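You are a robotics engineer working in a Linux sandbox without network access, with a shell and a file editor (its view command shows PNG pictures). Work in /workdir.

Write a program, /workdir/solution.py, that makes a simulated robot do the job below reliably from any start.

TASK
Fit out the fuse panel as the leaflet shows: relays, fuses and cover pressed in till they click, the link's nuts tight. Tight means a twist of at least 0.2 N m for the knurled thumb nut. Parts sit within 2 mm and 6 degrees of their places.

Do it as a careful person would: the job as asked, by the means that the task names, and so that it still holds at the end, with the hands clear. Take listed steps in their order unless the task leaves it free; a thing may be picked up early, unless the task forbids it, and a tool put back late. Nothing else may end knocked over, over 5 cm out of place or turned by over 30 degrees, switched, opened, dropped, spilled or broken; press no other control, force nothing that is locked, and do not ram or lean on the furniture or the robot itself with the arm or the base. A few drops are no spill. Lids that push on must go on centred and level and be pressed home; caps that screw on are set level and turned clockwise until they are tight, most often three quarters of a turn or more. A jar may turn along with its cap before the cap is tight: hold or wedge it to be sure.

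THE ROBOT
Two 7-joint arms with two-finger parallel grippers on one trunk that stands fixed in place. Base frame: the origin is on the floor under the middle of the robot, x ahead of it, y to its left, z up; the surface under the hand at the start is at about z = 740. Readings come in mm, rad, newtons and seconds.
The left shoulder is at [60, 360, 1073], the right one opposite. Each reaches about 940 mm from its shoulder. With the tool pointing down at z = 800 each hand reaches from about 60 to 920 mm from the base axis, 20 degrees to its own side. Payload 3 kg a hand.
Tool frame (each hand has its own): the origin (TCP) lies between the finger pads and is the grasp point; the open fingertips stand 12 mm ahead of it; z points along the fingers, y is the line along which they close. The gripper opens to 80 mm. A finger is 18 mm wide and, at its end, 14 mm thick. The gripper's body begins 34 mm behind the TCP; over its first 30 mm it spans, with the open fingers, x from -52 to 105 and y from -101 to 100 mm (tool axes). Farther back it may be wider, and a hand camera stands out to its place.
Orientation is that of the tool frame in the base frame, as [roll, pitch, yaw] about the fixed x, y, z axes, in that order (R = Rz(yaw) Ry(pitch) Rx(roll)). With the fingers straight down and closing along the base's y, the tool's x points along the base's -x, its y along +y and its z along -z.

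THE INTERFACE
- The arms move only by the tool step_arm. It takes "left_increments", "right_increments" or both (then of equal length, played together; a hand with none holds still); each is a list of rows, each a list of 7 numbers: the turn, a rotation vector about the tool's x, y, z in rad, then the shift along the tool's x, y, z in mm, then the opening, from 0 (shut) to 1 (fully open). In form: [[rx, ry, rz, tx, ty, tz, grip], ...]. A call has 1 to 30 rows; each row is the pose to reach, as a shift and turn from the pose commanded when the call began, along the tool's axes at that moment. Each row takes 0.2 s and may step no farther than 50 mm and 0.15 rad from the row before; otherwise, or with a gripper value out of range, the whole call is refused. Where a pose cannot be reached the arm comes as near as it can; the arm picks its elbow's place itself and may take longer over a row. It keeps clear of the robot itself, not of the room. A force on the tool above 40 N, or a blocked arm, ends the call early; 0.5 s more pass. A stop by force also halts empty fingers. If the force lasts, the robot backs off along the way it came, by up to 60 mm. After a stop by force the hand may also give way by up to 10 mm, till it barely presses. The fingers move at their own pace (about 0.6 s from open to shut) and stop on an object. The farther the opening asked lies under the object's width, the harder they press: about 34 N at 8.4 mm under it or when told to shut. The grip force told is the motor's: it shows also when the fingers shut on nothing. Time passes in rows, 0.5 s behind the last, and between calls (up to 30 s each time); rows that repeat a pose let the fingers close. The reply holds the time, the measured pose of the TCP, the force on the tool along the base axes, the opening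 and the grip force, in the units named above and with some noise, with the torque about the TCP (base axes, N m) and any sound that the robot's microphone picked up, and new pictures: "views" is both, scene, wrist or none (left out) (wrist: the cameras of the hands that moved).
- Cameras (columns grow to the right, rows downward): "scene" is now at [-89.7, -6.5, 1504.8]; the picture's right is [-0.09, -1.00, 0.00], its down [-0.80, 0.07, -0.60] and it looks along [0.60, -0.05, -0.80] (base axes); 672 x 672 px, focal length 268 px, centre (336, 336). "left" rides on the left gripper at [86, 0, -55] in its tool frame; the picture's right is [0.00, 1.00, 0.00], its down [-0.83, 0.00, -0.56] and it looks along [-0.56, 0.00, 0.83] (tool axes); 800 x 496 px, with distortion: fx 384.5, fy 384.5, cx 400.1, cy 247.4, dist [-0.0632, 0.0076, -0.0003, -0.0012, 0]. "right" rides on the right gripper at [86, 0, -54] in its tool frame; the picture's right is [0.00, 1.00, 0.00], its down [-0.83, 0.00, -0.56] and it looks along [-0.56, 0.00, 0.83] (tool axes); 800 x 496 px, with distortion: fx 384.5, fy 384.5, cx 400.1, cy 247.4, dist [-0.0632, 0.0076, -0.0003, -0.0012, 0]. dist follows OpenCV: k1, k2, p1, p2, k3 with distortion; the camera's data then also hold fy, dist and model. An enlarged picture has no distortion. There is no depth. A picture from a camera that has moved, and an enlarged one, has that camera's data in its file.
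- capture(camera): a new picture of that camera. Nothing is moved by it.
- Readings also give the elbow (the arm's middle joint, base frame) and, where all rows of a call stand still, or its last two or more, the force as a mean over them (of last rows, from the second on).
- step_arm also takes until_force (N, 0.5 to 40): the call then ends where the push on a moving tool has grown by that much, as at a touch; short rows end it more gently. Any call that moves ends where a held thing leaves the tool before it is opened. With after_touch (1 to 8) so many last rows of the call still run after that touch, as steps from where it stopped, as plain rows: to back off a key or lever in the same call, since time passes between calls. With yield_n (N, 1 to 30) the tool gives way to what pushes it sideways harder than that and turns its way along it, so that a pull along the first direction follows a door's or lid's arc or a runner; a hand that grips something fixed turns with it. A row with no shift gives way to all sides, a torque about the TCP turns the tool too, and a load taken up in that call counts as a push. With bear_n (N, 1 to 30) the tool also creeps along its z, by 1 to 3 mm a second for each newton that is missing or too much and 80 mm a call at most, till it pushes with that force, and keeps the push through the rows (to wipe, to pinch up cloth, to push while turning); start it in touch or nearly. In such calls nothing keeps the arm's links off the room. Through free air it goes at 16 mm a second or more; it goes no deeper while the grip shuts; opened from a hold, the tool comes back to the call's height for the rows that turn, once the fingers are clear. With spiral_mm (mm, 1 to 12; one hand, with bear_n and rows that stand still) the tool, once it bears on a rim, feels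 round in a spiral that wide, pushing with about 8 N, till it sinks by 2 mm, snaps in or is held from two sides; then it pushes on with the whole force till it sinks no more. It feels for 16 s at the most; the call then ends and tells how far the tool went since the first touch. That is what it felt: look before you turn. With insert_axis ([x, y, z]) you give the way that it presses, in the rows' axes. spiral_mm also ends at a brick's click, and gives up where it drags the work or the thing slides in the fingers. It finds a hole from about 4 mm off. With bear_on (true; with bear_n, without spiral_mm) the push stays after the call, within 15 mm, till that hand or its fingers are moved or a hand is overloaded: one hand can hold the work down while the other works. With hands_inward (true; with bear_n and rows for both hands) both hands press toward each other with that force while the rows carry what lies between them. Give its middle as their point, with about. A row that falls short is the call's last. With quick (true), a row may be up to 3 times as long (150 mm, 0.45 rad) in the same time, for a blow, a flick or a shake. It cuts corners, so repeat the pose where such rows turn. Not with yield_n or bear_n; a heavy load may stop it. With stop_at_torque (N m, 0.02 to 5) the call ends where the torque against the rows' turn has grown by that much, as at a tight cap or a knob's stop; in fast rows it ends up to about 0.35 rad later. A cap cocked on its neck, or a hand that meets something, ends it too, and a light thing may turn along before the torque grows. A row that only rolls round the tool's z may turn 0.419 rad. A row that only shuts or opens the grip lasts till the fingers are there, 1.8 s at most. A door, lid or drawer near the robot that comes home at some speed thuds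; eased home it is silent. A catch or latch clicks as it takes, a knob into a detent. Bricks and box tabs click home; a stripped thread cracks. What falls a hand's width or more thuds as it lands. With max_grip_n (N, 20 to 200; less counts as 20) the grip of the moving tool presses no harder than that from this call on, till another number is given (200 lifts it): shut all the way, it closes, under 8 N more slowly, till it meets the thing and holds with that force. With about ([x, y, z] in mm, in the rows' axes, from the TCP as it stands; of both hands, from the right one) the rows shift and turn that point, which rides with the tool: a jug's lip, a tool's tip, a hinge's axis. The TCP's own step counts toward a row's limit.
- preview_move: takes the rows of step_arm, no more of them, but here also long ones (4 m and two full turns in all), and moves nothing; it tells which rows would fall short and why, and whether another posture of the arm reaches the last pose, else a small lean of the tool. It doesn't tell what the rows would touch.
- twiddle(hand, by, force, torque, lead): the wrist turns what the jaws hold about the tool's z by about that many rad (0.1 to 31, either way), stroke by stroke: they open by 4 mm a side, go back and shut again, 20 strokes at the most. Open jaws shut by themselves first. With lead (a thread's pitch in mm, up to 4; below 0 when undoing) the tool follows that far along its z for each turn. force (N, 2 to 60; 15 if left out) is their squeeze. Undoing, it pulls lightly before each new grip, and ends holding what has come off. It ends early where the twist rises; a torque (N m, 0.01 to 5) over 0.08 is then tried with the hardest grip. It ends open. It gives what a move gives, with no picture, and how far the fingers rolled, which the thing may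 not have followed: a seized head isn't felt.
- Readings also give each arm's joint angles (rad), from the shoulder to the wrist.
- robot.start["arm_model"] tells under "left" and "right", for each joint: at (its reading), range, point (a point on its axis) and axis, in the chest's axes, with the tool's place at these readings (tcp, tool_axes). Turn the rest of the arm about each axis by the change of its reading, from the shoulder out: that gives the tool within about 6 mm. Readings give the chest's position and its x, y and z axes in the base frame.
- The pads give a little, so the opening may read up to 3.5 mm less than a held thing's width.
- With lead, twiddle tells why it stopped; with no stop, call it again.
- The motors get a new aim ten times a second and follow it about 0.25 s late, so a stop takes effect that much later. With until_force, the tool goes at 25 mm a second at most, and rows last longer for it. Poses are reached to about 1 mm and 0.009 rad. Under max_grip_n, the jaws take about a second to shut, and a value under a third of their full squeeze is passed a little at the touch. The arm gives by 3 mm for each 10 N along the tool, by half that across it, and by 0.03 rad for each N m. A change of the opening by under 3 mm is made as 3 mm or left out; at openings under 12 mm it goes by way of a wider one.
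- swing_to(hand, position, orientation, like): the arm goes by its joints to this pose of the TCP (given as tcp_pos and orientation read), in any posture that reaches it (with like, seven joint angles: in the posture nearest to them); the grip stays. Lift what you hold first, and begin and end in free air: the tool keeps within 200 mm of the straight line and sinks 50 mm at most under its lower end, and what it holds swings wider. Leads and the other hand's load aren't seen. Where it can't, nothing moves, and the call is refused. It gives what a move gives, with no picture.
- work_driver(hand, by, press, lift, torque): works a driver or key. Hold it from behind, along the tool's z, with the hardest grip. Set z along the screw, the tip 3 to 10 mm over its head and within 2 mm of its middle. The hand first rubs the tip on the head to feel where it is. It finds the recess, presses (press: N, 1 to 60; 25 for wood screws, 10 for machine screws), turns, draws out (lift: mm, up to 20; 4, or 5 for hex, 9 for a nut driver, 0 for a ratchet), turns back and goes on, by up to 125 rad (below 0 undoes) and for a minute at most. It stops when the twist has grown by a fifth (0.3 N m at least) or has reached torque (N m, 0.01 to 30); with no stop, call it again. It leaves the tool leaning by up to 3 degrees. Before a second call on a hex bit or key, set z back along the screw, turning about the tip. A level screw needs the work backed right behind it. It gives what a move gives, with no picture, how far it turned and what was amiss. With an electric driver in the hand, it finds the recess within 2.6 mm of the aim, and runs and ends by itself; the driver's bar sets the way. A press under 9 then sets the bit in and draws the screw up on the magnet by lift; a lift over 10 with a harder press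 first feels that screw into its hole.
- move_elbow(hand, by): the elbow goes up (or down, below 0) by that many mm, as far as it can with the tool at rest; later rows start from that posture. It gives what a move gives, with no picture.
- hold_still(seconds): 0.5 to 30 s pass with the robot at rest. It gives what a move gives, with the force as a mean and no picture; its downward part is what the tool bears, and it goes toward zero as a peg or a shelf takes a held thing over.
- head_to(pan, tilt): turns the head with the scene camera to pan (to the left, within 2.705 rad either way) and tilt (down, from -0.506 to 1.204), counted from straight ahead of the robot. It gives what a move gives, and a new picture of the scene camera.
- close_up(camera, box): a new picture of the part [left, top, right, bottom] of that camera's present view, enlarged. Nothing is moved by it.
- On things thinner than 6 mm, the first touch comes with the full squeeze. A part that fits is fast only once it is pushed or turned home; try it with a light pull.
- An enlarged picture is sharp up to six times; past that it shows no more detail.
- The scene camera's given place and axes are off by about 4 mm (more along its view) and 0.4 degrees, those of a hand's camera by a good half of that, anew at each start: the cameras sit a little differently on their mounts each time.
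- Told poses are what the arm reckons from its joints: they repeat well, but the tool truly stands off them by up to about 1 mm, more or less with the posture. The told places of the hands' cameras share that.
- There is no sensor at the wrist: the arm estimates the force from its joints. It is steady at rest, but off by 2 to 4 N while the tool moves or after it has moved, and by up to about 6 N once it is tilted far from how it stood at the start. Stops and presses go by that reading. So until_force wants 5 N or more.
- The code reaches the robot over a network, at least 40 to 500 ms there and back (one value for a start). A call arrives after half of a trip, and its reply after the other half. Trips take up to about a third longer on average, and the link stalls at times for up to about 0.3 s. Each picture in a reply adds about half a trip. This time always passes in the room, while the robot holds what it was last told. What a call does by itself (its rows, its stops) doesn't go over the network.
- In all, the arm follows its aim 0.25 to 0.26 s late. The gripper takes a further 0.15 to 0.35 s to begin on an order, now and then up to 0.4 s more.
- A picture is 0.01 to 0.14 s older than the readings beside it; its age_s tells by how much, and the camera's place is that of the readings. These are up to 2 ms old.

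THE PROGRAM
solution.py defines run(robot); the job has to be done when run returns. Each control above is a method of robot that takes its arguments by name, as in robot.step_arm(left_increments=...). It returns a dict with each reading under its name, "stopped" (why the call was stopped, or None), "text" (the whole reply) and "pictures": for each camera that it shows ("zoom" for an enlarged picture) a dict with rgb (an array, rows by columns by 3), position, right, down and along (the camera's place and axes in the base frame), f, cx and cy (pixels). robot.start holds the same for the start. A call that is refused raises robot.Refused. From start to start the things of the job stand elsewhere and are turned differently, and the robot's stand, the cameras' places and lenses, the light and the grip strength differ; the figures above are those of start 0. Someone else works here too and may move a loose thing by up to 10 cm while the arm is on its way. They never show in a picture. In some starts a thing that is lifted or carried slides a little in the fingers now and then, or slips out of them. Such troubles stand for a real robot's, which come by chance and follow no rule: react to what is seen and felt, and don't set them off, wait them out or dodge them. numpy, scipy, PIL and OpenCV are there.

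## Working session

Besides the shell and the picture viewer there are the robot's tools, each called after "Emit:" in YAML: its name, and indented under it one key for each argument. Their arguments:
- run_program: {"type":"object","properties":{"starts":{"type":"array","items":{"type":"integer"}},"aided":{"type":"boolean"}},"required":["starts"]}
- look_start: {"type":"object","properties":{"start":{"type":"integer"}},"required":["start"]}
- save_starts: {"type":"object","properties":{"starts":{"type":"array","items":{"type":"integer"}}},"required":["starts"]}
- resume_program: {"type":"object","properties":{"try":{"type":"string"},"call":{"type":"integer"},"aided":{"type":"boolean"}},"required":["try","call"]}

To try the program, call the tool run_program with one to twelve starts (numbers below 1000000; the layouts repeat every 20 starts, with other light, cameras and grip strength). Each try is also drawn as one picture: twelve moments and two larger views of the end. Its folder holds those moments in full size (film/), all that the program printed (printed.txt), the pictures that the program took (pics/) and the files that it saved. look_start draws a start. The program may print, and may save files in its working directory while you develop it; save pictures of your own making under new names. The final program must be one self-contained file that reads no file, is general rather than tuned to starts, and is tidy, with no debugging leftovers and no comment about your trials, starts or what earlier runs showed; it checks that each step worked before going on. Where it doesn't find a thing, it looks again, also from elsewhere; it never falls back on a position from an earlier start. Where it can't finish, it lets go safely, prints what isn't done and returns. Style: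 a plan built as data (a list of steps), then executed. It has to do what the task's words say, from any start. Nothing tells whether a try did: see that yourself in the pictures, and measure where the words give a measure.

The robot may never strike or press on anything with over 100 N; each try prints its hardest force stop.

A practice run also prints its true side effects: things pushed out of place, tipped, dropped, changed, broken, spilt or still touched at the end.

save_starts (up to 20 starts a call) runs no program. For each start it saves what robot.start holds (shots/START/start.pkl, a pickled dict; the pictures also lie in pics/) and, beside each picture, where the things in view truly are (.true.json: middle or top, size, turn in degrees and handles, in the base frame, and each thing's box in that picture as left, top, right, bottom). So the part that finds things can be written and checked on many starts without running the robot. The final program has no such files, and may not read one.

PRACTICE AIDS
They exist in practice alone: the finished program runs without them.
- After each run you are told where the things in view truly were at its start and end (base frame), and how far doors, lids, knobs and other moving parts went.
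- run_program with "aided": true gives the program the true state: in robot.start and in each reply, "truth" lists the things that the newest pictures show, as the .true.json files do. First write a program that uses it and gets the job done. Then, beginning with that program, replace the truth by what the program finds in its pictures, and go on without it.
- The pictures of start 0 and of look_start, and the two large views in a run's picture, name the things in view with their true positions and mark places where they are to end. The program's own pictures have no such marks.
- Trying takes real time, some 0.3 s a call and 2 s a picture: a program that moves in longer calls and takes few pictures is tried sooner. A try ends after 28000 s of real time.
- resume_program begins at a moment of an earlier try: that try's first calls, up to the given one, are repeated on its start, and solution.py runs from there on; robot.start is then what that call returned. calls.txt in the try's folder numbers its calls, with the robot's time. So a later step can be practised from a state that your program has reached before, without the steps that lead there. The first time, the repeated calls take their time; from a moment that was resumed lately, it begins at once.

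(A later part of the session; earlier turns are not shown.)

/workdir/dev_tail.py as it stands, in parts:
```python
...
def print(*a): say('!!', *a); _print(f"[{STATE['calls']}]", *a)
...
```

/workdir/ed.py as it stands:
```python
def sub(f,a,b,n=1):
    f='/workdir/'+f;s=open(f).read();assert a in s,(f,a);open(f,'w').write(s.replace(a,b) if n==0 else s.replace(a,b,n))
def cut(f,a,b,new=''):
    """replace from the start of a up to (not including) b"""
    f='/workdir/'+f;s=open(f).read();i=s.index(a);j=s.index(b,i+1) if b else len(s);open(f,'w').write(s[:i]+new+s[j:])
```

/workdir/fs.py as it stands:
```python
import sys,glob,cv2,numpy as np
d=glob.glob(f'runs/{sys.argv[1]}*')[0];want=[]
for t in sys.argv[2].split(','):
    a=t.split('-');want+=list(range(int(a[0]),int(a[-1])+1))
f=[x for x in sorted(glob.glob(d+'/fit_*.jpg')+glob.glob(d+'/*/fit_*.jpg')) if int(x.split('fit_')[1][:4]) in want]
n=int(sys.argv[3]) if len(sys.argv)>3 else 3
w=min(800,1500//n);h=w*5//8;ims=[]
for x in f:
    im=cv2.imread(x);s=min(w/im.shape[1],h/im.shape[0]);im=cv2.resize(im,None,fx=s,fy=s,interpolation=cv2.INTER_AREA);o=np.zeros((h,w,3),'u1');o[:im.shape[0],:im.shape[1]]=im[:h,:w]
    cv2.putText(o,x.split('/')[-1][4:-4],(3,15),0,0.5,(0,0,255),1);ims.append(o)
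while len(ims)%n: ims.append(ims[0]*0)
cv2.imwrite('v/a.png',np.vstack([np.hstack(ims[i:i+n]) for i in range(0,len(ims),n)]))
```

```bash
cd /workdir; cat v/mon.txt | cut -c1-140; ls runs/018*/; free -m; cat /sys/fs/cgroup/memory.max 2>/dev/null; nproc; du -sh runs
```

```text
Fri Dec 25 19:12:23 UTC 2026
Mem:            3984        2595        1230          13         381        1389
USER       PID %CPU %MEM    VSZ   RSS TTY      STAT START   TIME COMMAND
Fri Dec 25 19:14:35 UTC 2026
Mem:            3984        3540         518          13         100         444
USER       PID %CPU %MEM    VSZ   RSS TTY      STAT START   TIME COMMAND
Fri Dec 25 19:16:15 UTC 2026
Mem:            3984        3938         113          13         113          46
USER       PID %CPU %MEM    VSZ   RSS TTY      STAT START   TIME COMMAND
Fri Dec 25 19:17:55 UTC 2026
Mem:            3984        3923         145          13          78          60
USER       PID %CPU %MEM    VSZ   RSS TTY      STAT START   TIME COMMAND
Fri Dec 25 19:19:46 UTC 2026
Mem:            3984        3899          84          13          41          84
USER       PID %CPU %MEM    VSZ   RSS TTY      STAT START   TIME COMMAND
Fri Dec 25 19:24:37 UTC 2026
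Mem:            3984        1184        2851          13         145        2799
USER       PID %CPU %MEM    VSZ   RSS TTY      STAT START   TIME COMMAND
runs/018_start0/:
log.txt
pics
printed.txt
solution.py

runs/018_start1/:
calls.txt
film
film.png
log.txt
pics
printed.txt
solution.py

runs/018_start13/:
log.txt
pics
printed.txt
solution.py

runs/018_start2/:
log.txt
pics
printed.txt
solution.py

runs/018_start3/:
log.txt
pics
printed.txt
solution.py

runs/018_start6/:
log.txt
pics
printed.txt
solution.py

runs/018_start7/:
calls.txt
film
film.png
fit_0050_sight.jpg
fit_0055_examine_load.jpg
fit_0058_examine_load.jpg
fit_0060_sight.jpg
fit_0067_examine_load.jpg
fit_0072_examine_load.jpg
fit_0073_measure_panel.jpg
fit_0075_examine_load.jpg
fit_0076_measure_panel.jpg
fit_0078_examine_load.jpg
fit_0079_examine_load.jpg
fit_0082_examine_load.jpg
fit_0083_examine_load.jpg
fit_0087_examine_load.jpg
fit_0088_measure_panel.jpg
fit_0090_examine_load.jpg
fit_0091_measure_panel.jpg
fit_0093_examine_load.jpg
fit_0094_measure_panel.jpg
fit_0096_examine_load.jpg
fit_0097_measure_panel.jpg
fit_0108_examine_load.jpg
fit_0110_examine_load.jpg
fit_0111_measure_panel.jpg
fit_0113_examine_load.jpg
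fit_0114_measure_panel.jpg
fit_0124_examine_load.jpg
fit_0126_examine_load.jpg
fit_0127_measure_panel.jpg
fit_0129_examine_load.jpg
log.txt
pics
printed.txt
solution.py

runs/018_start8/:
calls.txt
film
film.png
fit_0050_sight.jpg
fit_0055_examine_load.jpg
fit_0059_examine_load.jpg
fit_0061_sight.jpg
fit_0068_examine_load.jpg
fit_0071_examine_load.jpg
fit_0072_measure_panel.jpg
fit_0074_examine_load.jpg
fit_0075_measure_panel.jpg
fit_0085_examine_load.jpg
fit_0087_examine_load.jpg
fit_0088_measure_panel.jpg
fit_0090_examine_load.jpg
fit_0091_measure_panel.jpg
fit_0101_examine_load.jpg
fit_0103_examine_load.jpg
fit_0104_measure_panel.jpg
fit_0106_examine_load.jpg
fit_0107_measure_panel.jpg
fit_0117_examine_load.jpg
fit_0119_examine_load.jpg
fit_0120_measure_panel.jpg
fit_0122_examine_load.jpg
fit_0123_measure_panel.jpg
fit_0133_examine_load.jpg
fit_0135_examine_load.jpg
fit_0136_measure_panel.jpg
fit_0138_examine_load.jpg
fit_0139_measure_panel.jpg
fit_0162_sight.jpg
fit_0167_examine_load.jpg
fit_0170_examine_load.jpg
fit_0172_sight.jpg
fit_0179_examine_load.jpg
fit_0182_examine_load.jpg
fit_0183_measure_panel.jpg
fit_0185_examine_load.jpg
fit_0186_measure_panel.jpg
fit_0188_examine_load.jpg
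fit_0189_measure_panel.jpg
fit_0191_examine_load.jpg
fit_0192_measure_panel.jpg
fit_0202_examine_load.jpg
fit_0204_examine_load.jpg
fit_0205_measure_panel.jpg
fit_0207_examine_load.jpg
fit_0208_measure_panel.jpg
fit_0218_examine_load.jpg
fit_0220_examine_load.jpg
fit_0221_measure_panel.jpg
fit_0223_examine_load.jpg
fit_0224_measure_panel.jpg
fit_0234_examine_load.jpg
fit_0236_examine_load.jpg
fit_0237_measure_panel.jpg
fit_0239_examine_load.jpg
fit_0240_measure_panel.jpg
fit_0250_examine_load.jpg
fit_0252_examine_load.jpg
fit_0253_measure_panel.jpg
fit_0255_examine_load.jpg
fit_0256_measure_panel.jpg
fit_0258_examine_load.jpg
fit_0259_measure_panel.jpg
fit_0282_sight.jpg
fit_0287_examine_load.jpg
fit_0290_examine_load.jpg
fit_0292_sight.jpg
fit_0299_examine_load.jpg
fit_0301_examine_load.jpg
fit_0302_measure_panel.jpg
fit_0304_examine_load.jpg
fit_0305_measure_panel.jpg
fit_0315_examine_load.jpg
fit_0317_examine_load.jpg
fit_0318_measure_panel.jpg
fit_0320_examine_load.jpg
fit_0321_measure_panel.jpg
fit_0331_examine_load.jpg
fit_0333_examine_load.jpg
fit_0334_measure_panel.jpg
fit_0336_examine_load.jpg
fit_0337_measure_panel.jpg
fit_0347_examine_load.jpg
fit_0349_examine_load.jpg
fit_0350_measure_panel.jpg
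fit_0352_examine_load.jpg
fit_0353_measure_panel.jpg
fit_0363_examine_load.jpg
fit_0365_examine_load.jpg
fit_0366_measure_panel.jpg
fit_0368_examine_load.jpg
fit_0369_measure_panel.jpg
fit_0392_sight.jpg
fit_0397_examine_load.jpg
fit_0399_examine_load.jpg
fit_0400_measure_panel.jpg
fit_0402_examine_load.jpg
fit_0403_measure_panel.jpg
fit_0413_examine_load.jpg
fit_0415_examine_load.jpg
fit_0416_measure_panel.jpg
fit_0418_examine_load.jpg
fit_0419_measure_panel.jpg
fit_0429_examine_load.jpg
fit_0431_examine_load.jpg
fit_0432_measure_panel.jpg
fit_0434_examine_load.jpg
fit_0435_measure_panel.jpg
fit_0445_examine_load.jpg
fit_0447_examine_load.jpg
fit_0448_measure_panel.jpg
fit_0450_examine_load.jpg
fit_0451_measure_panel.jpg
fit_0461_examine_load.jpg
fit_0463_examine_load.jpg
fit_0464_measure_panel.jpg
fit_0466_examine_load.jpg
fit_0467_measure_panel.jpg
fit_0489_sight.jpg
fit_0494_examine_load.jpg
fit_0496_examine_load.jpg
fit_0497_measure_panel.jpg
fit_0499_examine_load.jpg
fit_0500_measure_panel.jpg
fit_0510_examine_load.jpg
fit_0512_examine_load.jpg
fit_0513_measure_panel.jpg
fit_0515_examine_load.jpg
fit_0516_measure_panel.jpg
fit_0526_examine_load.jpg
fit_0528_examine_load.jpg
fit_0529_measure_panel.jpg
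fit_0531_examine_load.jpg
fit_0532_measure_panel.jpg
fit_0542_examine_load.jpg
fit_0544_examine_load.jpg
fit_0545_measure_panel.jpg
fit_0547_examine_load.jpg
fit_0548_measure_panel.jpg
fit_0558_examine_load.jpg
fit_0560_examine_load.jpg
fit_0561_measure_panel.jpg
fit_0563_examine_load.jpg
fit_0564_measure_panel.jpg
fit_0586_sight.jpg
fit_0591_examine_load.jpg
fit_0593_examine_load.jpg
fit_0594_measure_panel.jpg
fit_0596_examine_load.jpg
fit_0597_measure_panel.jpg
fit_0599_examine_load.jpg
fit_0600_measure_panel.jpg
fit_0602_examine_load.jpg
fit_0603_measure_panel.jpg
fit_0614_examine_load.jpg
fit_0616_examine_load.jpg
fit_0617_measure_panel.jpg
fit_0619_examine_load.jpg
fit_0620_measure_panel.jpg
fit_0622_examine_load.jpg
fit_0623_measure_panel.jpg
fit_0625_examine_load.jpg
fit_0626_measure_panel.jpg
fit_0637_examine_load.jpg
fit_0639_examine_load.jpg
fit_0640_measure_panel.jpg
fit_0642_examine_load.jpg
fit_0643_measure_panel.jpg
fit_0653_examine_load.jpg
fit_0655_examine_load.jpg
fit_0656_measure_panel.jpg
fit_0658_examine_load.jpg
fit_0659_measure_panel.jpg
fit_0669_examine_load.jpg
fit_0671_examine_load.jpg
fit_0672_measure_panel.jpg
fit_0674_examine_load.jpg
fit_0675_measure_panel.jpg
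fit_0677_examine_load.jpg
fit_0678_measure_panel.jpg
fit_0680_examine_load.jpg
fit_0681_measure_panel.jpg
fit_0704_sight.jpg
fit_0709_examine_load.jpg
fit_0711_examine_load.jpg
fit_0712_measure_panel.jpg
fit_0714_examine_load.jpg
fit_0715_measure_panel.jpg
fit_0725_examine_load.jpg
fit_0727_examine_load.jpg
fit_0728_measure_panel.jpg
fit_0730_examine_load.jpg
fit_0731_measure_panel.jpg
fit_0741_examine_load.jpg
fit_0743_examine_load.jpg
fit_0744_measure_panel.jpg
fit_0746_examine_load.jpg
fit_0747_measure_panel.jpg
fit_0757_examine_load.jpg
fit_0759_examine_load.jpg
fit_0760_measure_panel.jpg
fit_0762_examine_load.jpg
fit_0763_measure_panel.jpg
fit_0773_examine_load.jpg
fit_0775_examine_load.jpg
fit_0776_measure_panel.jpg
fit_0778_examine_load.jpg
fit_0779_measure_panel.jpg
fit_0802_sight.jpg
fit_0807_examine_load.jpg
fit_0809_examine_load.jpg
fit_0810_measure_panel.jpg
fit_0812_examine_load.jpg
fit_0813_measure_panel.jpg
fit_0823_examine_load.jpg
fit_0825_examine_load.jpg
fit_0826_measure_panel.jpg
fit_0828_examine_load.jpg
fit_0829_measure_panel.jpg
fit_0839_examine_load.jpg
fit_0841_examine_load.jpg
fit_0842_measure_panel.jpg
fit_0844_examine_load.jpg
fit_0845_measure_panel.jpg
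fit_0855_examine_load.jpg
fit_0857_examine_load.jpg
fit_0858_measure_panel.jpg
fit_0860_examine_load.jpg
fit_0861_measure_panel.jpg
fit_0871_examine_load.jpg
fit_0873_examine_load.jpg
fit_0874_measure_panel.jpg
fit_0876_examine_load.jpg
fit_0877_measure_panel.jpg
fit_0900_sight.jpg
fit_0905_examine_load.jpg
fit_0907_examine_load.jpg
fit_0908_measure_panel.jpg
fit_0910_examine_load.jpg
fit_0911_measure_panel.jpg
fit_0921_examine_load.jpg
fit_0923_examine_load.jpg
fit_0924_measure_panel.jpg
fit_0926_examine_load.jpg
fit_0927_measure_panel.jpg
fit_0937_examine_load.jpg
fit_0939_examine_load.jpg
fit_0940_measure_panel.jpg
fit_0942_examine_load.jpg
fit_0943_measure_panel.jpg
fit_0953_examine_load.jpg
fit_0955_examine_load.jpg
fit_0956_measure_panel.jpg
fit_0958_examine_load.jpg
fit_0959_measure_panel.jpg
fit_0969_examine_load.jpg
fit_0971_examine_load.jpg
fit_0972_measure_panel.jpg
fit_0974_examine_load.jpg
fit_0975_measure_panel.jpg
fit_0997_sight.jpg
fit_1002_examine_load.jpg
fit_1006_examine_load.jpg
fit_1008_sight.jpg
fit_1015_examine_load.jpg
fit_1017_examine_load.jpg
fit_1018_measure_panel.jpg
fit_1020_examine_load.jpg
fit_1021_measure_panel.jpg
fit_1023_examine_load.jpg
fit_1024_measure_panel.jpg
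fit_1026_examine_load.jpg
fit_1027_measure_panel.jpg
fit_1036_measure_panel.jpg
fit_1037_height_over_seat.jpg
fit_1045_sight.jpg
fit_1050_examine_load.jpg
fit_1053_examine_load.jpg
fit_1055_sight.jpg
fit_1056_examine_load.jpg
fit_1060_examine_load.jpg
fit_1062_sight.jpg
fit_1070_examine_load.jpg
fit_1072_examine_load.jpg
fit_1073_examine_load.jpg
fit_1085_sight.jpg
fit_1098_sight.jpg
fit_1103_examine_load.jpg
fit_1106_examine_load.jpg
fit_1108_sight.jpg
fit_1115_examine_load.jpg
fit_1117_examine_load.jpg
fit_1118_measure_panel.jpg
fit_1120_examine_load.jpg
fit_1132_sight.jpg
fit_1137_examine_load.jpg
fit_1140_examine_load.jpg
fit_1141_measure_panel.jpg
fit_1143_examine_load.jpg
fit_1144_measure_panel.jpg
fit_1153_measure_panel.jpg
fit_1154_height_over_seat.jpg
fit_1173_sight.jpg
fit_1178_examine_load.jpg
fit_1181_examine_load.jpg
fit_1183_sight.jpg
fit_1190_examine_load.jpg
fit_1216_sight.jpg
fit_1221_examine_load.jpg
fit_1224_examine_load.jpg
fit_1226_sight.jpg
fit_1233_examine_load.jpg
fit_1236_examine_load.jpg
fit_1237_measure_panel.jpg
fit_1239_examine_load.jpg
fit_1240_measure_panel.jpg
fit_1249_measure_panel.jpg
fit_1250_height_over_seat.jpg
fit_1257_sight.jpg
fit_1262_examine_load.jpg
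fit_1275_sight.jpg
fit_1280_examine_load.jpg
fit_1283_examine_load.jpg
fit_1285_sight.jpg
fit_1286_examine_load.jpg
fit_1290_examine_load.jpg
fit_1292_sight.jpg
fit_1293_examine_load.jpg
fit_1297_examine_load.jpg
fit_1299_sight.jpg
fit_1306_examine_load.jpg
fit_1318_sight.jpg
fit_1336_sight.jpg
fit_1341_examine_load.jpg
fit_1345_examine_load.jpg
fit_1347_sight.jpg
fit_1354_examine_load.jpg
fit_1357_examine_load.jpg
fit_1358_measure_panel.jpg
fit_1360_examine_load.jpg
fit_1361_measure_panel.jpg
fit_1369_measure_panel.jpg
fit_1370_height_over_seat.jpg
fit_1378_sight.jpg
fit_1383_examine_load.jpg
fit_1401_sight.jpg
fit_1406_examine_load.jpg
fit_1410_examine_load.jpg
fit_1412_sight.jpg
fit_1419_examine_load.jpg
fit_1422_examine_load.jpg
fit_1423_measure_panel.jpg
fit_1425_examine_load.jpg
fit_1426_measure_panel.jpg
fit_1435_measure_panel.jpg
fit_1436_height_over_seat.jpg
fit_1444_sight.jpg
fit_1449_examine_load.jpg
fit_1452_examine_load.jpg
fit_1454_sight.jpg
fit_1461_examine_load.jpg
fit_1464_examine_load.jpg
fit_1465_measure_panel.jpg
fit_1467_examine_load.jpg
fit_1468_measure_panel.jpg
fit_1477_measure_panel.jpg
fit_1478_height_over_seat.jpg
fit_1495_sight.jpg
fit_1500_examine_load.jpg
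fit_1513_sight.jpg
fit_1518_examine_load.jpg
fit_1521_examine_load.jpg
fit_1522_measure_panel.jpg
fit_1524_examine_load.jpg
fit_1525_measure_panel.jpg
fit_1532_measure_panel.jpg
fit_1533_height_over_seat.jpg
fit_1540_sight.jpg
fit_1545_examine_load.jpg
fit_1558_sight.jpg
fit_1563_examine_load.jpg
fit_1566_examine_load.jpg
fit_1567_measure_panel.jpg
fit_1569_examine_load.jpg
fit_1570_measure_panel.jpg
fit_1579_measure_panel.jpg
fit_1580_height_over_seat.jpg
fit_1589_sight.jpg
fit_1594_examine_load.jpg
fit_1609_sight.jpg
fit_1614_examine_load.jpg
fit_1616_examine_load.jpg
fit_1617_measure_panel.jpg
fit_1619_examine_load.jpg
fit_1620_measure_panel.jpg
fit_1629_measure_panel.jpg
fit_1630_height_over_seat.jpg
fit_1637_sight.jpg
fit_1642_examine_load.jpg
fit_1645_examine_load.jpg
fit_1646_measure_panel.jpg
fit_1648_examine_load.jpg
fit_1649_measure_panel.jpg
fit_1651_examine_load.jpg
fit_1652_measure_panel.jpg
fit_1654_examine_load.jpg
fit_1655_measure_panel.jpg
fit_1662_measure_panel.jpg
fit_1663_height_over_seat.jpg
log.txt
pics
printed.txt
solution.py
               total        used        free      shared  buff/cache   available
Mem:            3984         342        3671          13         191        3642
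Swap:              0           0           0
2
1.6G	runs
```

```bash
cd /workdir
cat > lg.sh <<'EOF'
#!/bin/bash
awk -v a=$2 -v b=$3 '$1>=a && $1<=b' /workdir/runs/$1/log.txt | grep -v "\. swing_to [a-z]* {}.*gap [0-9.]*$" | grep -v "  > \(examine\|measure\|sight\|close_in\|best\|insp\)" | grep -v "${4:-zzzz}" | awk '{$2="";$1=$1};1' | sed "s/step_arm //;s/'until_force'/uf/;s/'bear_n'/bear/;s/{} //;s/\[ /[/g" | cut -c1-200
EOF
chmod +x lg.sh; ./lg.sh 018_start8 68 84; echo; ./lg.sh 018_start7 67 131 aimerr | cut -c1-150; grep aimerr runs/018_start8/log.txt | sed 's/.*\[//;s/\]//' | python3 -c "
import sys,numpy as np
a=np.array([list(map(float,l.split())) for l in sys.stdin]);print(len(a),np.median(a,0),np.percentile(abs(a),[50,90],axis=0))"
```

```text
68  = h1 in tool[-0.7 -0.1 14.8] up[-0.01, -0.01, -1.0] gap23.2 sup0.80/62 terr[-1.8 1.6 -0.4]
68  > lower_into_seat right
71  = h1 in tool[-0.7 0.4 14.1] up[-0.01, -0.01, -1.0] gap23.2 sup0.69/62 terr[-0.3 0.7 -0.5]
72  = [579.8 -88.9 739.2] yaw-0.07 sup0.82/164
73  . right {uf: 7.0} [628.5 -5.8 807.6] F [-1.9 0.1 2.2] gap 23.2
73  aimerr [0.3 0. -0.2] 0.003
74  = h1 in tool[-0.6 0.6 14. ] up[-0.0, -0.0, -1.0] gap23.2 sup0.66/62 terr[0.1 1. -0.9]
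75  = [579.8 -88.8 739.2] yaw-0.10 sup0.80/149
76  . right {uf: 7.0} [628.6 -5.9 804.8] F [-1.9 -0.1 1.3] gap 23.2
76  aimerr [0.1 -0.5 0.1] 0.006
77  . right {uf: 7.0} [629.6 -5.7 793.4] F [-1.7 1.1 -3.6] gap 23.2 stopped in row 5 (right hand): TOUCH
78  . right {bear: 16} [629.9 -5.3 791.6] F [-3.9 -0.2 14.6] gap 23.2
79  . right {bear: 9.6} [629.9 -5.3 791.5] F [-2.7 0.4 10.6] gap 23.2
80  . right {bear: 16} [629.9 -5.3 791.4] F [-4.4 0.6 15.8] gap 23.2
81  . right {bear: 9.6} [629.8 -5.4 791.4] F [-0.6 1.9 8.8] gap 23.2
82  . right {bear: 16} [630.1 -5.2 791.3] F [-4.9 -1.3 16.5] gap 23.2
83  . right {bear: 1} [630. -5.3 791.6] F [0.6 2. 1.2] gap 23.2
84  . right [627.9 -6.2 824.4] F [-2.3 -0.8 -0.5] gap 23.2
84  aimerr [-0.6 -0.8 -1.3] 0.010
84  !! black relay at (48, 84) on the panel: the black relay does not go in

67  = h0 in tool[-2.9 0.8 17.3] up[0.25, -0.0, -0.97] gap27.1 sup0.83/57 terr[0.8 1. -0.7]
67  > lower_into_seat right
68  REFUSED swing_to it found no way there; nothing moved
72  = h0 in tool[-2.2 0.9 18.9] up[0.24, -0.0, -0.97] gap27.1 sup0.58/58 terr[1.4 -0.1 -1.6]
73  = [731.8 -90.2 738.7] yaw-0.00 sup0.64/227
74  . right {uf: 7.0} [777.5 -5.5 811.8] F [-2.9 -0.7 0.5] gap 27.1
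75  = h0 in tool[-1.1 0.7 15.8] up[0.03, 0.01, -1.0] gap27.1 sup0.51/61 terr[3.3 -0.1 1.8]
76  = [731.6 -90.2 738.8] yaw0.06 sup0.65/224
77  . right {uf: 7.0} [779.3 -5.3 809.7] F [-0.2 -1.2 -1.1] gap 27.1
78  = h0 in tool[-3.7 0.6 19.6] up[-0.0, -0.0, -1.0] gap27.1 sup0.52/59 terr[0.6 0. -2.5]
78  !! black relay at (48, 84) on the panel: the black relay has slid in the fingers
79  = h0 in tool[-3.6 0.7 19.3] up[-0.0, -0.0, -1.0] gap27.1 sup0.53/58 terr[0.6 0. -2.2]
79  > lower_into_seat right
80  . right {uf: 20} [778.2 -5.5 855.2] F [-2.1 -2.2 -1.5] gap 27.1
82  = h0 in tool[-3.2 0.1 18.2] up[0.26, -0.0, -0.97] gap27.1 sup0.78/61 terr[-0.3 0.5 -1.2]
82  !! black relay at (48, 84) on the panel: the black relay has slid in the fingers
83  = h0 in tool[-3.2 -0. 18.1] up[0.26, -0.0, -0.97] gap27.1 sup0.78/64 terr[-0.3 0.4 -1.1]
83  > lower_into_seat right
84  REFUSED swing_to it found no way there; nothing moved
87  = h0 in tool[-1.8 0.8 18.2] up[0.24, -0.0, -0.97] gap27.1 sup0.59/58 terr[1.6 -0. -0.7]
88  = [731.6 -90.1 738.9] yaw0.01 sup0.66/223
89  . right {uf: 7.0} [776.9 -5.2 811.4] F [-1.3 -2.8 0.1] gap 27.1
90  = h0 in tool[-0.6 0.8 15.7] up[0.04, 0.01, -1.0] gap27.1 sup0.50/61 terr[3.1 0.1 1.6]
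91  = [731.7 -90.4 738.8] yaw0.06 sup0.64/226
92  . right {uf: 7.0} [779.7 -5.6 809.4] F [-1.7 -1.2 -0.6] gap 27.1
93  = h0 in tool[-1.3 0.5 18.4] up[0.24, -0.0, -0.97] gap27.1 sup0.59/58 terr[2. -0.3 -1.4]
94  = [731.7 -90.3 738.6] yaw0.04 sup0.63/217
95  . right {uf: 7.0} [776.3 -5.3 810.7] F [0.2 -0.5 -1.3] gap 27.1
96  = h0 in tool[-0. 0.7 15. ] up[0.05, 0.01, -1.0] gap27.1 sup0.50/61 terr[3. 0.1 2.8]
97  = [731.5 -90.2 738.8] yaw0.00 sup0.64/227
98  . right {uf: 7.0} [778.7 -5.6 808.6] F [-1.1 -0.1 -0.5] gap 27.1
99  . right {uf: 7.0} [778.7 -5.7 805.7] F [-1.5 -0.4 0.3] gap 27.1
100  . right {uf: 7.0} [779.1 -5.6 804.2] F [-0.4 -1.4 1.4] gap 27.1 stopped in row 3 (right hand): TOUCH
101  . right {bear: 16} [782. -5.2 792.6] F [-2.5 -3.8 15.1] gap 27.1
102  . right {bear: 9.6} [781.8 -5.3 792.6] F [-1.7 -1.5 9.6] gap 27.1
103  . right {bear: 16} [781.6 -5.3 792.6] F [-1.1 -1. 14.5] gap 27.1
104  . right {bear: 9.6} [781.3 -5.4 792.5] F [0.6 -1.5 8.2] gap 27.1
105  . right {bear: 16} [781.3 -5.4 792.5] F [-2.2 -2.1 15.2] gap 27.1
106  . right {bear: 1} [781.5 -5.6 792.6] F [-0.9 -1.4 2.5] gap 27.1
107  . right [778.4 -5.5 824.6] F [-0.5 -1.8 1.5] gap 27.1
107  !! black relay at (48, 84) on the panel: the black relay does not go in
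108  = h0 in tool[-2.1 0.9 18.6] up[0.25, 0.0, -0.97] gap27.1 sup0.69/58 terr[1. -0.6 -1.5]
108  > lower_into_seat right
110  = h0 in tool[-1.9 0.8 18.1] up[0.24, 0.0, -0.97] gap27.1 sup0.58/58 terr[1.9 -0.1 -0.7]
111  = [731.6 -90.3 738.8] yaw0.06 sup0.64/228
112  . right {uf: 7.0} [776.6 -5.4 811.3] F [-0.1 -1.6 -1.2] gap 27.1
113  = h0 in tool[-1.6 0.6 18.3] up[0.24, 0.0, -0.97] gap27.1 sup0.52/58 terr[1.6 -0.9 -1.4]
114  = [731.7 -90.2 738.9] yaw0.05 sup0.64/225
115  . right {uf: 7.0} [776.8 -5. 809.2] F [-1. -1.7 -0.9] gap 27.1
116  . right {uf: 7.0} [777.4 -5.7 799.3] F [0.2 -0.4 2.5] gap 27.1 stopped in row 6 (right hand): TOUCH
117  . right {bear: 16} [777.9 -5.2 795.2] F [-2.5 -1.7 14.7] gap 27.1
118  . right {bear: 9.6} [777.9 -5.3 795.1] F [-0.2 -1.2 9.4] gap 27.1
119  . right {bear: 16} [777.9 -5.3 795. ] F [-2.3 -1.4 15.9] gap 27.1
120  . right {bear: 9.6} [777.8 -5.3 794.8] F [1.1 0.4 7.5] gap 27.1
121  . right {bear: 16} [777.8 -5.3 794.8] F [-1.9 -1.4 15.4] gap 27.1
122  . right {bear: 1} [777.7 -5.5 794.9] F [0.7 1.3 2.2] gap 27.1
123  . right [776.3 -6.3 827.8] F [-1. -2.3 -1.1] gap 27.1
123  !! black relay at (48, 84) on the panel: the black relay does not go in
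124  = h0 in tool[-1.5 0.3 17.8] up[0.24, 0.0, -0.97] gap27.1 sup0.59/58 terr[2.1 -0.5 -1.4]
124  > lower_into_seat right
126  = h0 in tool[-1.7 0.8 18.4] up[0.24, -0.0, -0.97] gap27.1 sup0.58/58 terr[1.9 -0.8 -1.8]
127  = [731.5 -90.3 738.7] yaw0.06 sup0.66/226
128  . right {uf: 7.0} [776.3 -5.9 811.6] F [-0.2 -1.1 0.1] gap 27.3
129  = hNone in tool[1.5 -0.7 37.1] up[0.63, 0.18, -0.76] gap27.3 sup0.58/49 terr[7.2 2. -7. ]
129  !! black relay at (48, 84) on the panel: the black relay has slid in the fingers
129  > put_down right
130  . right {uf: 20} [776.3 -5.7 812.8] F [-0.7 -0.8 -0.8] gap 0.0 stopped in row 1 (right hand): the held thing left the tool; the commanded pose is
131  . hold_still right [776.3 -5.7 812.6] F [-0.6 -0.8 -0.8] gap 0.0
131  Traceback (most recent call last):
335 [-0.1    0.     0.     0.004] [[0.2   0.2   0.3   0.004]
 [0.6   0.6   0.7   0.006]]
```

```bash
cd /workdir && ./lg.sh 018_start8 1040 1205 'aimerr\| \. .*gap [0-9.]*$' | cut -c1-150; python3 fs.py 018_start8 1055,1062,1072,1085,1120,1190 3; cp v/a.png v/b.png; python3 fs.py 018_start7 72,75,82 3; python3 -c "
import cv2,numpy as np;cv2.imwrite('v/a.png',np.vstack([cv2.imread('v/b.png'),cv2.imread('v/a.png')]))"
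```

```text
1042  = [560.6 69.8 749.4] sup0.81/142 terr[0.2 0.7 -0.5]
1045  = sup0.80/64 d[-0.6 0.6 0.1] a0.004 terr[-0.4 1.3 -0.4]
1048  = miss[-0.1 0. -0.3] gap28.5
1050  = h0 in tool[-9.7 0.6 9.6] up[-0.99, -0.03, 0.12] gap28.5 sup0.74/50 terr[-1.2 1.1 -1. ]
1050  > hand_over right cost0.6 h0 tilt0.00
1053  = h0 in tool[-9.6 0.3 10.7] up[-0.99, -0.03, 0.13] gap28.5 sup0.76/50 terr[-0. 2.5 -0.4]
1055  = sup0.33/60 d[0.5 0.2 2.2] a0.023
1055  !! yellow fuse at (-28, 72) on the panel: the yellow fuse is not where it was held out
1056  = h0 in tool[-9.7 0.4 10.6] up[-0.99, -0.03, 0.12] gap28.5 sup0.78/50 terr[-0.1 2.6 -0.3]
1056  > hand_over right cost0.6 h0 tilt0.00
1060  = h0 in tool[-9.2 0.6 9.5] up[-0.99, -0.03, 0.13] gap28.5 sup0.56/50 terr[-0.2 1.5 0.5]
1062  = sup0.46/42 d[-0.6 -2.5 -0.4] a0.027 terr[-0.8 -1. 0.1]
1065  = miss[-0.3 -0.1 0.1] gap28.2
1070  = h0 in tool[-1. -0.4 16.9] up[-0.06, 0.0, -1.0] gap28.2 sup0.74/66 terr[-0.5 -1.4 -1.5]
1070  > lower_into_seat left
1072  = h0 in tool[-1.2 0.1 19.4] up[-0.04, 0.0, -1.0] gap27.8 sup0.83/66 terr[-0.6 -0.9 -0.8]
1072  !! yellow fuse at (-28, 72) on the panel: the yellow fuse has slid in the fingers
1073  = h0 in tool[-1.2 0.1 19.5] up[-0.05, 0.0, -1.0] gap27.8 sup0.82/66 terr[-0.6 -0.9 -0.9]
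1073  > put_down left
1075  . left {uf: 6} [458.9 -128.9 782.1] F [-0.1 2.2 -0.4] gap 27.8 stopped in row 2 (left hand): TOUCH
1078  = yellow fuse left h0 cost0.0 tilt0.04 genes[-0.01, 1.14, -9.88, 0.0, 1.0, 0.0, 0.0, 0.0, 7.35] at[459.4 -128.8 772.4]
1078  > pick_up
1082  = [461.9 -130.3 756.7] sup0.45/98 terr[-0.4 -0.7 6.4]
1085  = sup0.12/61 d[0.4 0. -0. ] a0.002
1085  !! yellow fuse at (-28, 72) on the panel: the yellow fuse has moved
1085  = yellow fuse right h0 cost0.0 tilt0.10 genes[-0.01, 0.07, -9.59, 0.0, 0.0, 0.0, 0.0, -0.0, 5.14] at[462.3 -131.1 766.3]
1085  > pick_up
1090  !! yellow fuse at (-28, 72) on the panel: the yellow fuse no longer lies where it did
1090  = yellow fuse left h0 cost3.5 tilt0.21 genes[1.66, -9.18, -11.15, -0.0, 0.0, 0.0, 0.0, 0.0, 4.33] at[490.3 242.7 759.2]
1090  > pick_up
1095  = [489.6 248.5 745.8] sup0.87/155 terr[-1.3 -0.5 -1.2]
1098  = sup0.85/71 d[0.6 -0.8 0. ] a0.003 terr[-0.7 -1.3 -1.2]
1101  = miss[0.1 -0.3 0.7] gap28.2
1103  = h0 in tool[10.1 0.8 10.8] up[1.0, 0.0, 0.07] gap28.2 sup0.86/61 terr[-0.2 -0.6 -0.9]
1103  > hand_over left cost0.6 h0 tilt0.00
1106  = h0 in tool[10.5 0.1 11.4] up[1.0, 0.01, 0.08] gap28.2 sup0.82/62 terr[-1.7 -1.8 -0.4]
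1108  = sup0.76/26 d[1.1 1.5 0.8] a0.010 terr[-0.7 -0.2 0.3]
1111  = miss[0.1 0.4 -0.1] gap28.2
1115  = h0 in tool[-2.2 0.3 17.1] up[-0.05, -0.0, -1.0] gap28.2 sup0.76/65 terr[0.7 2.7 -0.1]
1115  > lower_into_seat right
1117  = h0 in tool[-2.8 0.7 16.5] up[-0.04, -0.01, -1.0] gap28.2 sup0.79/64 terr[-0.6 2.6 -1.1]
1118  = [579.5 -88.7 739. ] yaw-0.03 sup0.87/218
1120  = h0 in tool[-4.1 0.5 17.5] up[-0.15, -0.01, -0.99] gap28.2 sup0.73/67 terr[0.1 3.2 -2.8]
1120  !! yellow fuse at (-28, 72) on the panel: the yellow fuse has slid in the fingers
1120  > put_down right
1122  . right {uf: 6} [455.7 -128.7 782. ] F [-0.9 -0.2 2.4] gap 28.2 stopped in row 2 (right hand): TOUCH
1125  > work_on red fuse at (-28, 48) on the panel
1125  = red fuse right h0 cost0.0 tilt0.03 genes[0.01, -2.35, -9.99, 0.0, 0.0, 0.0, 0.0, 0.0, 7.92] at[569.8 206.6 780.2]
1125  > pick_up
1129  = [570. 203.9 770.2] sup0.75/99 terr[0. 0.9 -0.2]
1132  = sup0.83/49 d[-0.4 0.4 -0. ] a0.006 terr[-0.4 1.2 -0.2]
1135  = miss[0.5 0.3 0.6] gap28.5
1137  = h0 in tool[1.3 0.5 9.8] up[-0.02, -0.0, -1.0] gap28.5 sup0.83/62 terr[-0.1 2.4 -1.1]
1137  > lower_into_seat right
1140  = h0 in tool[1.4 0.6 14.5] up[-0.03, -0.01, -1.0] gap28.2 sup0.80/63 terr[-0. 2.6 -2. ]
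1141  = [579.4 -88.6 739.2] yaw-0.04 sup0.85/241
1143  = h0 in tool[1.5 0.5 14.3] up[0.0, -0.0, -1.0] gap28.2 sup0.77/61 terr[0.2 2. -0.9]
1144  = [579.5 -88.7 738.8] yaw-0.03 sup0.82/215
1146  . right {uf: 7.0} [552.2 -39. 793.1] F [-0.4 0.5 -1.8] gap 28.2 stopped in row 6 (right hand): TOUCH
1147  = click False off[1.5 0.1 4. ] F[-2.6 -1.6 15.3]
1147  > press right
1149  . right {bear: 30} [552. -38.3 784.1] F [-1.3 -0.8 29.5] gap 28.2 heard: snap
1150  = click True F[-0.1 1. 1.3] z31.2
1152  > height_over_seat right red fuse
1153  = [579.3 -88.9 739.2] yaw-0.02 sup0.87/272
1154  = 0.3730258089741483 sup0.63/35
1154  > work_on yellow fuse at (-28, 72) on the panel
1154  = yellow fuse left h0 cost0.0 tilt0.12 genes[-0.03, 1.97, -9.55, -0.0, 1.0, 0.0, 0.0, 0.0, 4.97] at[459.1 -128.4 774.3]
1154  > pick_up
1159  !! yellow fuse at (-28, 72) on the panel: the yellow fuse no longer lies where it did
1159  > look_for yellow fuse
1166  = yellow fuse right h0 cost2.3 tilt0.12 genes[1.7, -10.4, -6.79, -0.0, 0.0, 0.01, 0.0, 0.05, 5.8] at[462.1 -128.1 758.4]
1166  > pick_up
1170  = [472.9 -127.8 752.8] sup0.70/158 terr[-0.4 1.1 -0.2]
1173  = sup0.80/72 d[0.2 -0.3 -0. ] a0.006 terr[-0.2 0.8 -0.2]
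1176  = miss[0.3 0.1 -0.5] gap28.5
1178  = h0 in tool[9.5 -0.8 6.7] up[0.99, 0.01, 0.14] gap28.5 sup0.79/63 terr[-1.3 0.1 -1.2]
1178  > hand_over right cost0.6 h0 tilt0.00
1181  = h0 in tool[10.1 -0.5 7.5] up[0.99, 0.01, 0.14] gap28.5 sup0.76/64 terr[-2. 0.4 -1.3]
1183  = sup0.43/57 d[0.1 1.4 0.7] a0.019 terr[-0.9 1.7 -0.6]
1186  = miss[0.3 -0.1 0.2] gap28.3
1190  = h0 in tool[6.3 0.1 18.7] up[-0.17, -0.0, -0.99] gap28.3 sup0.53/70 terr[0. -0.2 0.3]
1190  > put_down left
1193  . left {uf: 6} [467.2 -128.7 783. ] F [0.6 1.9 -0.9] gap 28.3 stopped in row 2 (left hand): TOUCH
1196  = yellow fuse left h0 cost0.0 tilt0.13 genes[-0.03, -2.48, -9.41, -0.0, 1.0, 0.0, 0.0, 0.0, 5.5] at[463.3 -128.8 773.4]
1196  > pick_up
1200  !! yellow fuse at (-28, 72) on the panel: the yellow fuse no longer lies where it did
1200  > look_for yellow fuse
```

View /workdir/v/a.png

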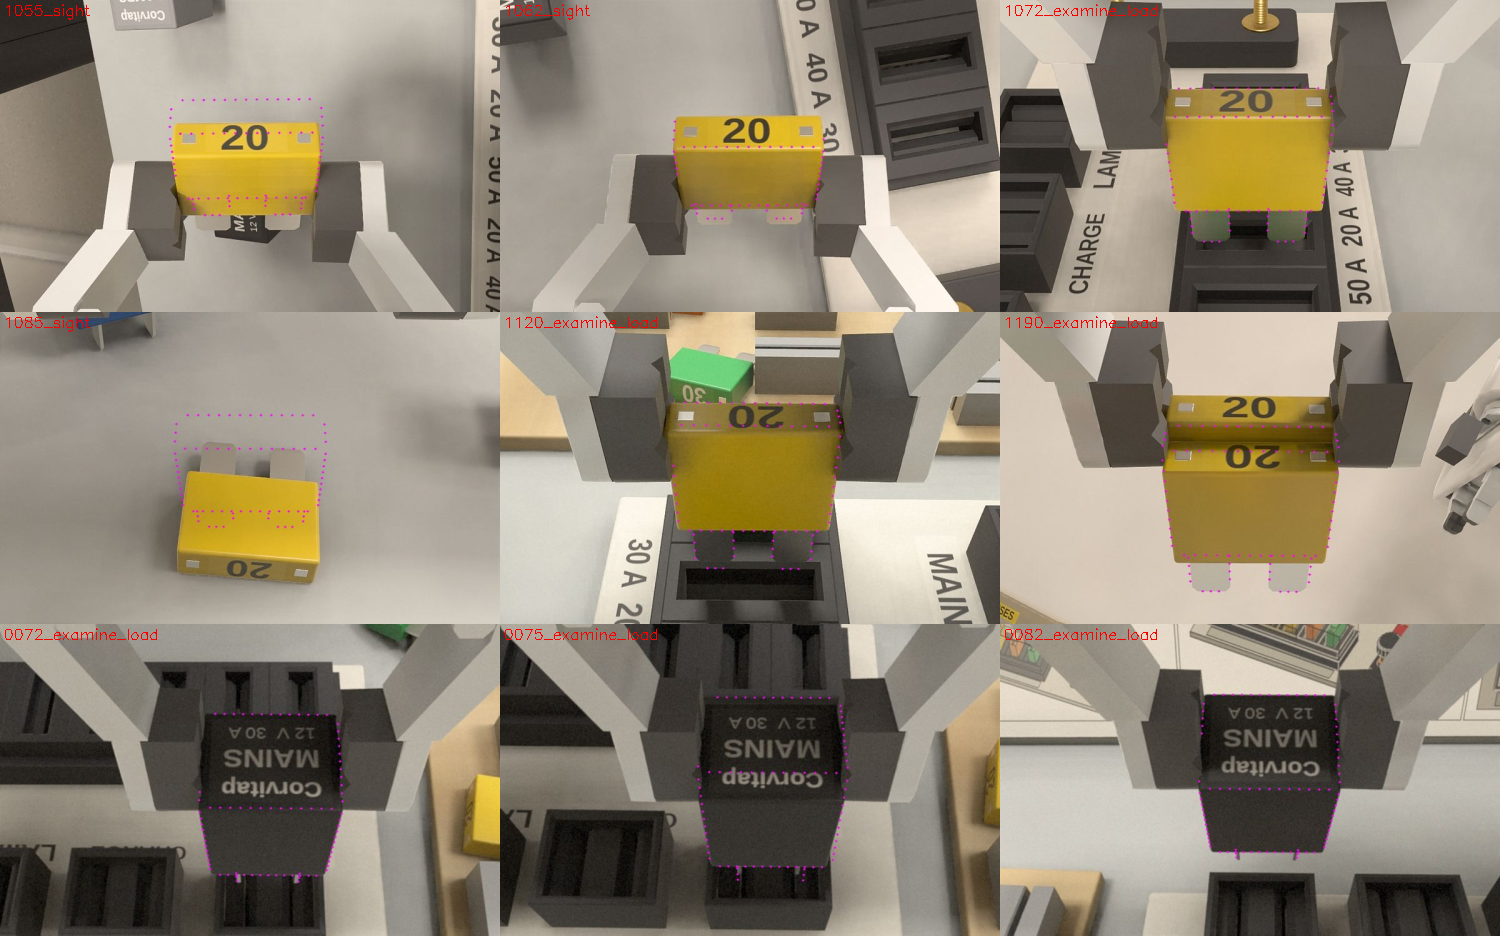

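```bash
cd /workdir && ./lg.sh 018_start8 1478 1665 'aimerr\| \. [a-z]* \(.uf: 7.0. \)*\[.*gap [0-9.]*$\|step_arm [a-z]* {}.*gap [0-9.]*$\|7.0}.*gap [0-9.]*$\|= .5[0-9][0-9].* yaw' | cut -c1-190; grep -A1 "> height_over" -A3 runs/018_start8/log.txt | grep "= [-0-9.]* sup" | awk '{print $4,$5}' | cut -c1-5,18- | tr '\n' ' '
```

```text
1478  = -0.047449172632582304 sup0.85/36
1478  > work_on red battery link at (0, -88) on the panel
1478  = red battery link right h0 cost1.8 tilt0.17 genes[-0.05, -0.89, -11.73, -0.0, 1.0, 0.06, -0.0, 0.0, 5.08] at[434.5 -357.3 757.4]
1478  > pick_up
1482  !! red battery link at (0, -88) on the panel: the red battery link no longer lies where it did
1482  > look_for red battery link
1488  = red battery link right h0 cost0.4 tilt0.18 genes[-0.07, -0.43, -9.58, 0.0, 1.0, 0.06, 0.01, 0.03, 4.71] at[437.4 -353.8 758.9]
1488  > pick_up
1492  = [439.5 -354.1 749.8] sup0.82/261 terr[-0.1 -0.1 -1.6]
1495  = sup0.80/117 d[-0. -0.7 0. ] a0.006 terr[-0.2 -0.8 -1.6]
1498  = miss[-0.2 0.4 0.5] gap18.1
1500  = h0 in tool[-0.6 -0.8 12.8] up[0.09, 0.0, -1.0] gap17.8 sup0.81/94 terr[-0.8 -0.5 -1.1]
1500  > put_down right
1503  . right {uf: 6} [399.8 232. 760.7] F [-2.3 1. -0.2] gap 17.8 stopped in row 2 (right hand): TOUCH
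1506  = red battery link right h0 cost0.0 tilt0.00 genes[-0.0, 0.62, -8.43, -0.0, 1.0, 0.0, -0.0, -0.1, 5.7] at[400.7 232.1 753.9]
1506  > pick_up
1510  = [398.1 231.7 746.9] sup0.77/255 terr[-0.9 0.7 -0.6]
1513  = sup0.80/109 d[0.7 0.1 -0. ] a0.006 terr[-0.2 0.8 -0.6]
1516  = miss[-0.4 -0.1 0.2] gap17.9
1518  = h0 in tool[-0.3 0.4 7.3] up[0.01, 0.0, -1.0] gap17.9 sup0.81/88 terr[0.1 1.2 -1.6]
1518  > lower_into_seat right
1521  = h0 in tool[-0.5 -0.7 7.7] up[0.01, 0.0, -1.0] gap17.9 sup0.80/87 terr[-1.3 0.3 -1.4]
1524  = h0 in tool[-0.9 -0.3 7.3] up[0.01, 0.0, -1.0] gap17.9 sup0.79/88 terr[-1.8 0.6 -1.6]
1528  . right {bear: 4} [579.4 -177.5 774.8] F [-2.3 0.3 2.2] gap 17.9
1528  = click False off[-0.1 -0.2 -0.6] F[-2.3 0.3 2.2]
1529  . right {bear: 1} [579.5 -177.5 774.8] F [-1.8 0.2 2.2] gap 17.9
1531  > height_over_seat right red battery link
1533  = -0.1568201591325078 sup0.77/109
1533  > work_on black thumb nut at (30, -88) on the panel
1533  = black thumb nut right h0 cost0.1 tilt0.02 genes[-0.0, -0.04, -5.85, -2.17, 0.0, -0.0, 0.0, 0.0, 5.2] at[572.2 -402.8 767. ]
1533  > pick_up
1537  = [572.9 -402.4 761.9] sup0.51/144 terr[0. 0.6 -1.1]
1540  = sup0.71/54 d[-0.3 -0.4 -0.1] a0.002 terr[-0.3 0.2 -1.2]
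1543  = miss[-0.2 -0.5 0.5] gap24.5
1545  = h0 in tool[-1.3 -0.7 7.2] up[0.01, 0.01, -1.0] gap24.5 sup0.74/49 terr[0.8 -1.4 -1.4]
1545  > put_down right
1548  . right {uf: 6} [402.2 190.6 762.5] F [0.4 1. 2. ] gap 24.5 stopped in row 2 (right hand): TOUCH
1551  = black thumb nut right h0 cost0.0 tilt0.00 genes[0.0, -0.01, -6.42, 1.79, 0.0, 0.0, 0.0, 0.0, 7.27] at[400.4 190.8 762.3]
1551  > pick_up
1555  = [400.6 191.6 755.7] sup0.50/142 terr[-0.4 1.6 -1.3]
1558  = sup0.71/54 d[0.6 -0.6 -0. ] a0.002 terr[0.2 1. -1.3]
1561  = miss[-0. -0.7 0.5] gap24.6
1563  = h0 in tool[-1.2 0.4 7.3] up[0.03, -0.0, -1.0] gap24.6 sup0.75/49 terr[0.5 0.9 -1.1]
1563  > lower_into_seat right
1566  = h0 in tool[-0.8 0.1 7.2] up[0.02, -0.0, -1.0] gap24.6 sup0.73/50 terr[1.1 0.5 -2.1]
1569  = h0 in tool[-0.9 0.1 6.9] up[0.03, 0.0, -1.0] gap24.6 sup0.73/50 terr[0.5 0.6 -1.7]
1572  . right {uf: 7.0} [609.2 -177.9 792.2] F [-0.6 1.5 -0.5] gap 24.5 stopped in row 4 (right hand): TOUCH
1573  . right {bear: 3} [609.2 -177.9 792.2] F [-2. 1.4 3.1] gap 24.5
1573  = click False off[0. 0.2 5.2] F[-2. 1.4 3.1]
1573  > tighten right
1574  . twiddle right [609.3 -178. 790.9] F [-1.4 -0.1 1. ] gap 39.0 fingers rolled: 17.977 strokes: 7
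1575  . twiddle right [609.3 -177.2 790.9] F [-2.2 0.6 0.9] gap 38.9 fingers rolled: 15.708 strokes: 6
1576  . twiddle right [609.4 -178.5 790.7] F [-2.3 1.9 0.8] gap 38.7 fingers rolled: 4.8 strokes: 4 stopped: the twist at the wrist rose to the torque asked for
1578  > height_over_seat right black thumb nut
1580  = -0.6528205447765458 sup0.71/54
1580  > work_on black thumb nut at (-30, -88) on the panel
1580  = black thumb nut right h0 cost0.1 tilt0.02 genes[0.0, -0.1, -4.51, -0.47, 1.0, 0.01, -0.0, 0.0, 5.69] at[490.9 -414.2 766. ]
1580  > pick_up
1585  = [491.5 -414.5 761.7] sup0.53/147 terr[-0.5 1.1 -1.2]
1589  = sup0.64/54 d[-0.2 -0.4 0. ] a0.001 terr[-0.7 0.7 -1.2]
1592  = miss[0.1 0.1 0.3] gap24.6
1594  = h0 in tool[-2. -0.8 5.5] up[0.11, 0.01, -0.99] gap24.6 sup0.68/49 terr[0.4 -1. -2.1]
1594  > put_down right
1595  . swing_to right [523.9 -334.5 822. ] F [-1.3 1.5 1.9] gap 0.0 stopped (right hand): the held thing left the tool; the commanded pose is now the measured one
1596  . hold_still right [524.1 -338.4 821.7] F [-1.1 0.3 0.9] gap 0.0
1596  !! black thumb nut at (-30, -88) on the panel: the black thumb nut slipped out of the right hand
1596  > look_for black thumb nut
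1602  = black thumb nut right h0 cost0.0 tilt0.02 genes[-0.0, 0.08, -6.92, 2.51, 1.0, 0.0, 0.01, 0.0, 7.27] at[517.3 -361.4 767.5]
1602  > pick_up
1606  = [517.4 -361.5 761.7] sup0.53/147 terr[-0.5 0.4 -1.3]
1609  = sup0.68/54 d[0.7 0.4 -0. ] a0.002 terr[0.2 0.8 -1.3]
1612  = miss[-0.1 0.3 -0. ] gap24.6
1614  = h0 in tool[-0.3 0.5 5.7] up[0.01, -0.01, -1.0] gap24.6 sup0.75/50 terr[0.8 1.1 -1.1]
1614  > lower_into_seat right
1616  = h0 in tool[0.4 -0.4 5.6] up[0.02, 0.0, -1.0] gap24.6 sup0.74/50 terr[-0. -1. -1.7]
1619  = h0 in tool[0.5 0.1 5.8] up[0.02, -0.01, -1.0] gap24.6 sup0.75/51 terr[0.3 -0.4 -2. ]
1622  . right {uf: 7.0} [548.5 -178.1 791. ] F [-2.1 0.4 2. ] gap 24.6 stopped in row 4 (right hand): TOUCH
1623  . right {bear: 3} [548.5 -178.1 791. ] F [-3.3 -0.1 4.3] gap 24.6
1623  = click False off[-0.4 -0.1 5.4] F[-3.3 -0.1 4.3]
1623  > tighten right
1624  . twiddle right [548.2 -176.9 790.3] F [-2.9 2.4 0.3] gap 38.9 fingers rolled: 17.279 strokes: 7
1625  . twiddle right [547.6 -177.3 789.3] F [-3.1 1.5 1.7] gap 39.0 fingers rolled: 15.708 strokes: 6
1626  . twiddle right [547.8 -175.9 790.3] F [-2. 1.7 1.1] gap 38.9 fingers rolled: 7.243 strokes: 7 stopped: the twist at the wrist rose to the torque asked for
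1628  > height_over_seat right black thumb nut
1630  = -0.7036656015885683 sup0.62/53
1630  > work_on clear cover at (-28, 36) on the panel
1630  = clear cover right h0 cost0.1 tilt0.04 genes[0.01, 10.29, -14.13, 0.0, 1.0, -0.0, 0.0, 0.0, 4.76] at[701.7 -408. 771.8]
1630  > pick_up
1634  = [693.3 -402.4 757.4] sup0.66/217 terr[0.3 -0.4 -1.6]
1637  = sup0.64/79 d[-0.6 0.4 -0.1] a0.006 terr[-0.3 0. -1.7]
1640  = miss[0.1 0.9 0.4] gap43.0
1642  = h0 in tool[8.6 -0.4 14.7] up[-0.01, -0.0, -1.0] gap43.0 sup0.84/53 terr[-0.4 -0.4 -1.7]
1642  > lower_into_seat right
1645  = h0 in tool[7.2 0.6 15. ] up[-0.01, 0.01, -1.0] gap43.0 sup0.84/53 terr[-0.4 1.7 -1.9]
1648  = h0 in tool[10.6 0.7 14.7] up[-0.01, 0.01, -1.0] gap43.0 sup0.78/41 terr[-0.6 -2.1 -2.2]
1651  = h0 in tool[7.7 0.3 14.2] up[-0.02, 0.0, -1.0] gap43.0 sup0.76/52 terr[-0.1 1. -1.7]
1654  = h0 in tool[6.9 0.3 13.6] up[-0.03, 0.0, -1.0] gap43.0 sup0.68/52 terr[-0.6 1. -1.4]
1657  . right {uf: 7.0} [551. -44.7 788. ] F [-2.7 1.7 2.4] gap 43.0 stopped in row 8 (right hand): TOUCH
1658  . right {bear: 22} [550.8 -44.7 786.3] F [-4.7 1.5 22.1] gap 43.0 heard: snap
1658  = click True off[0.3 0.6 -0.3] F[-4.7 1.5 22.1]
1658  > press right
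1659  . right {bear: 1} [550.8 -44.7 786.3] F [3.3 3.6 -0.3] gap 43.0
1659  = click True F[3.3 3.6 -0.3] z33.2
1661  > height_over_seat right clear cover
1663  = -0.6404817427373928 sup0.70/77
0.49993 sup0.86/35 0.3733 sup0.63/35 0.009545 sup0.70/34 0.3777 sup0.85/35 0.026158 sup0.76/36 -0.042304 sup0.85/36 -0.1578 sup0.77/109 -0.6558 sup0.71/54 -0.7083 sup0.62/53 -0.6428 sup0.70/77 
```

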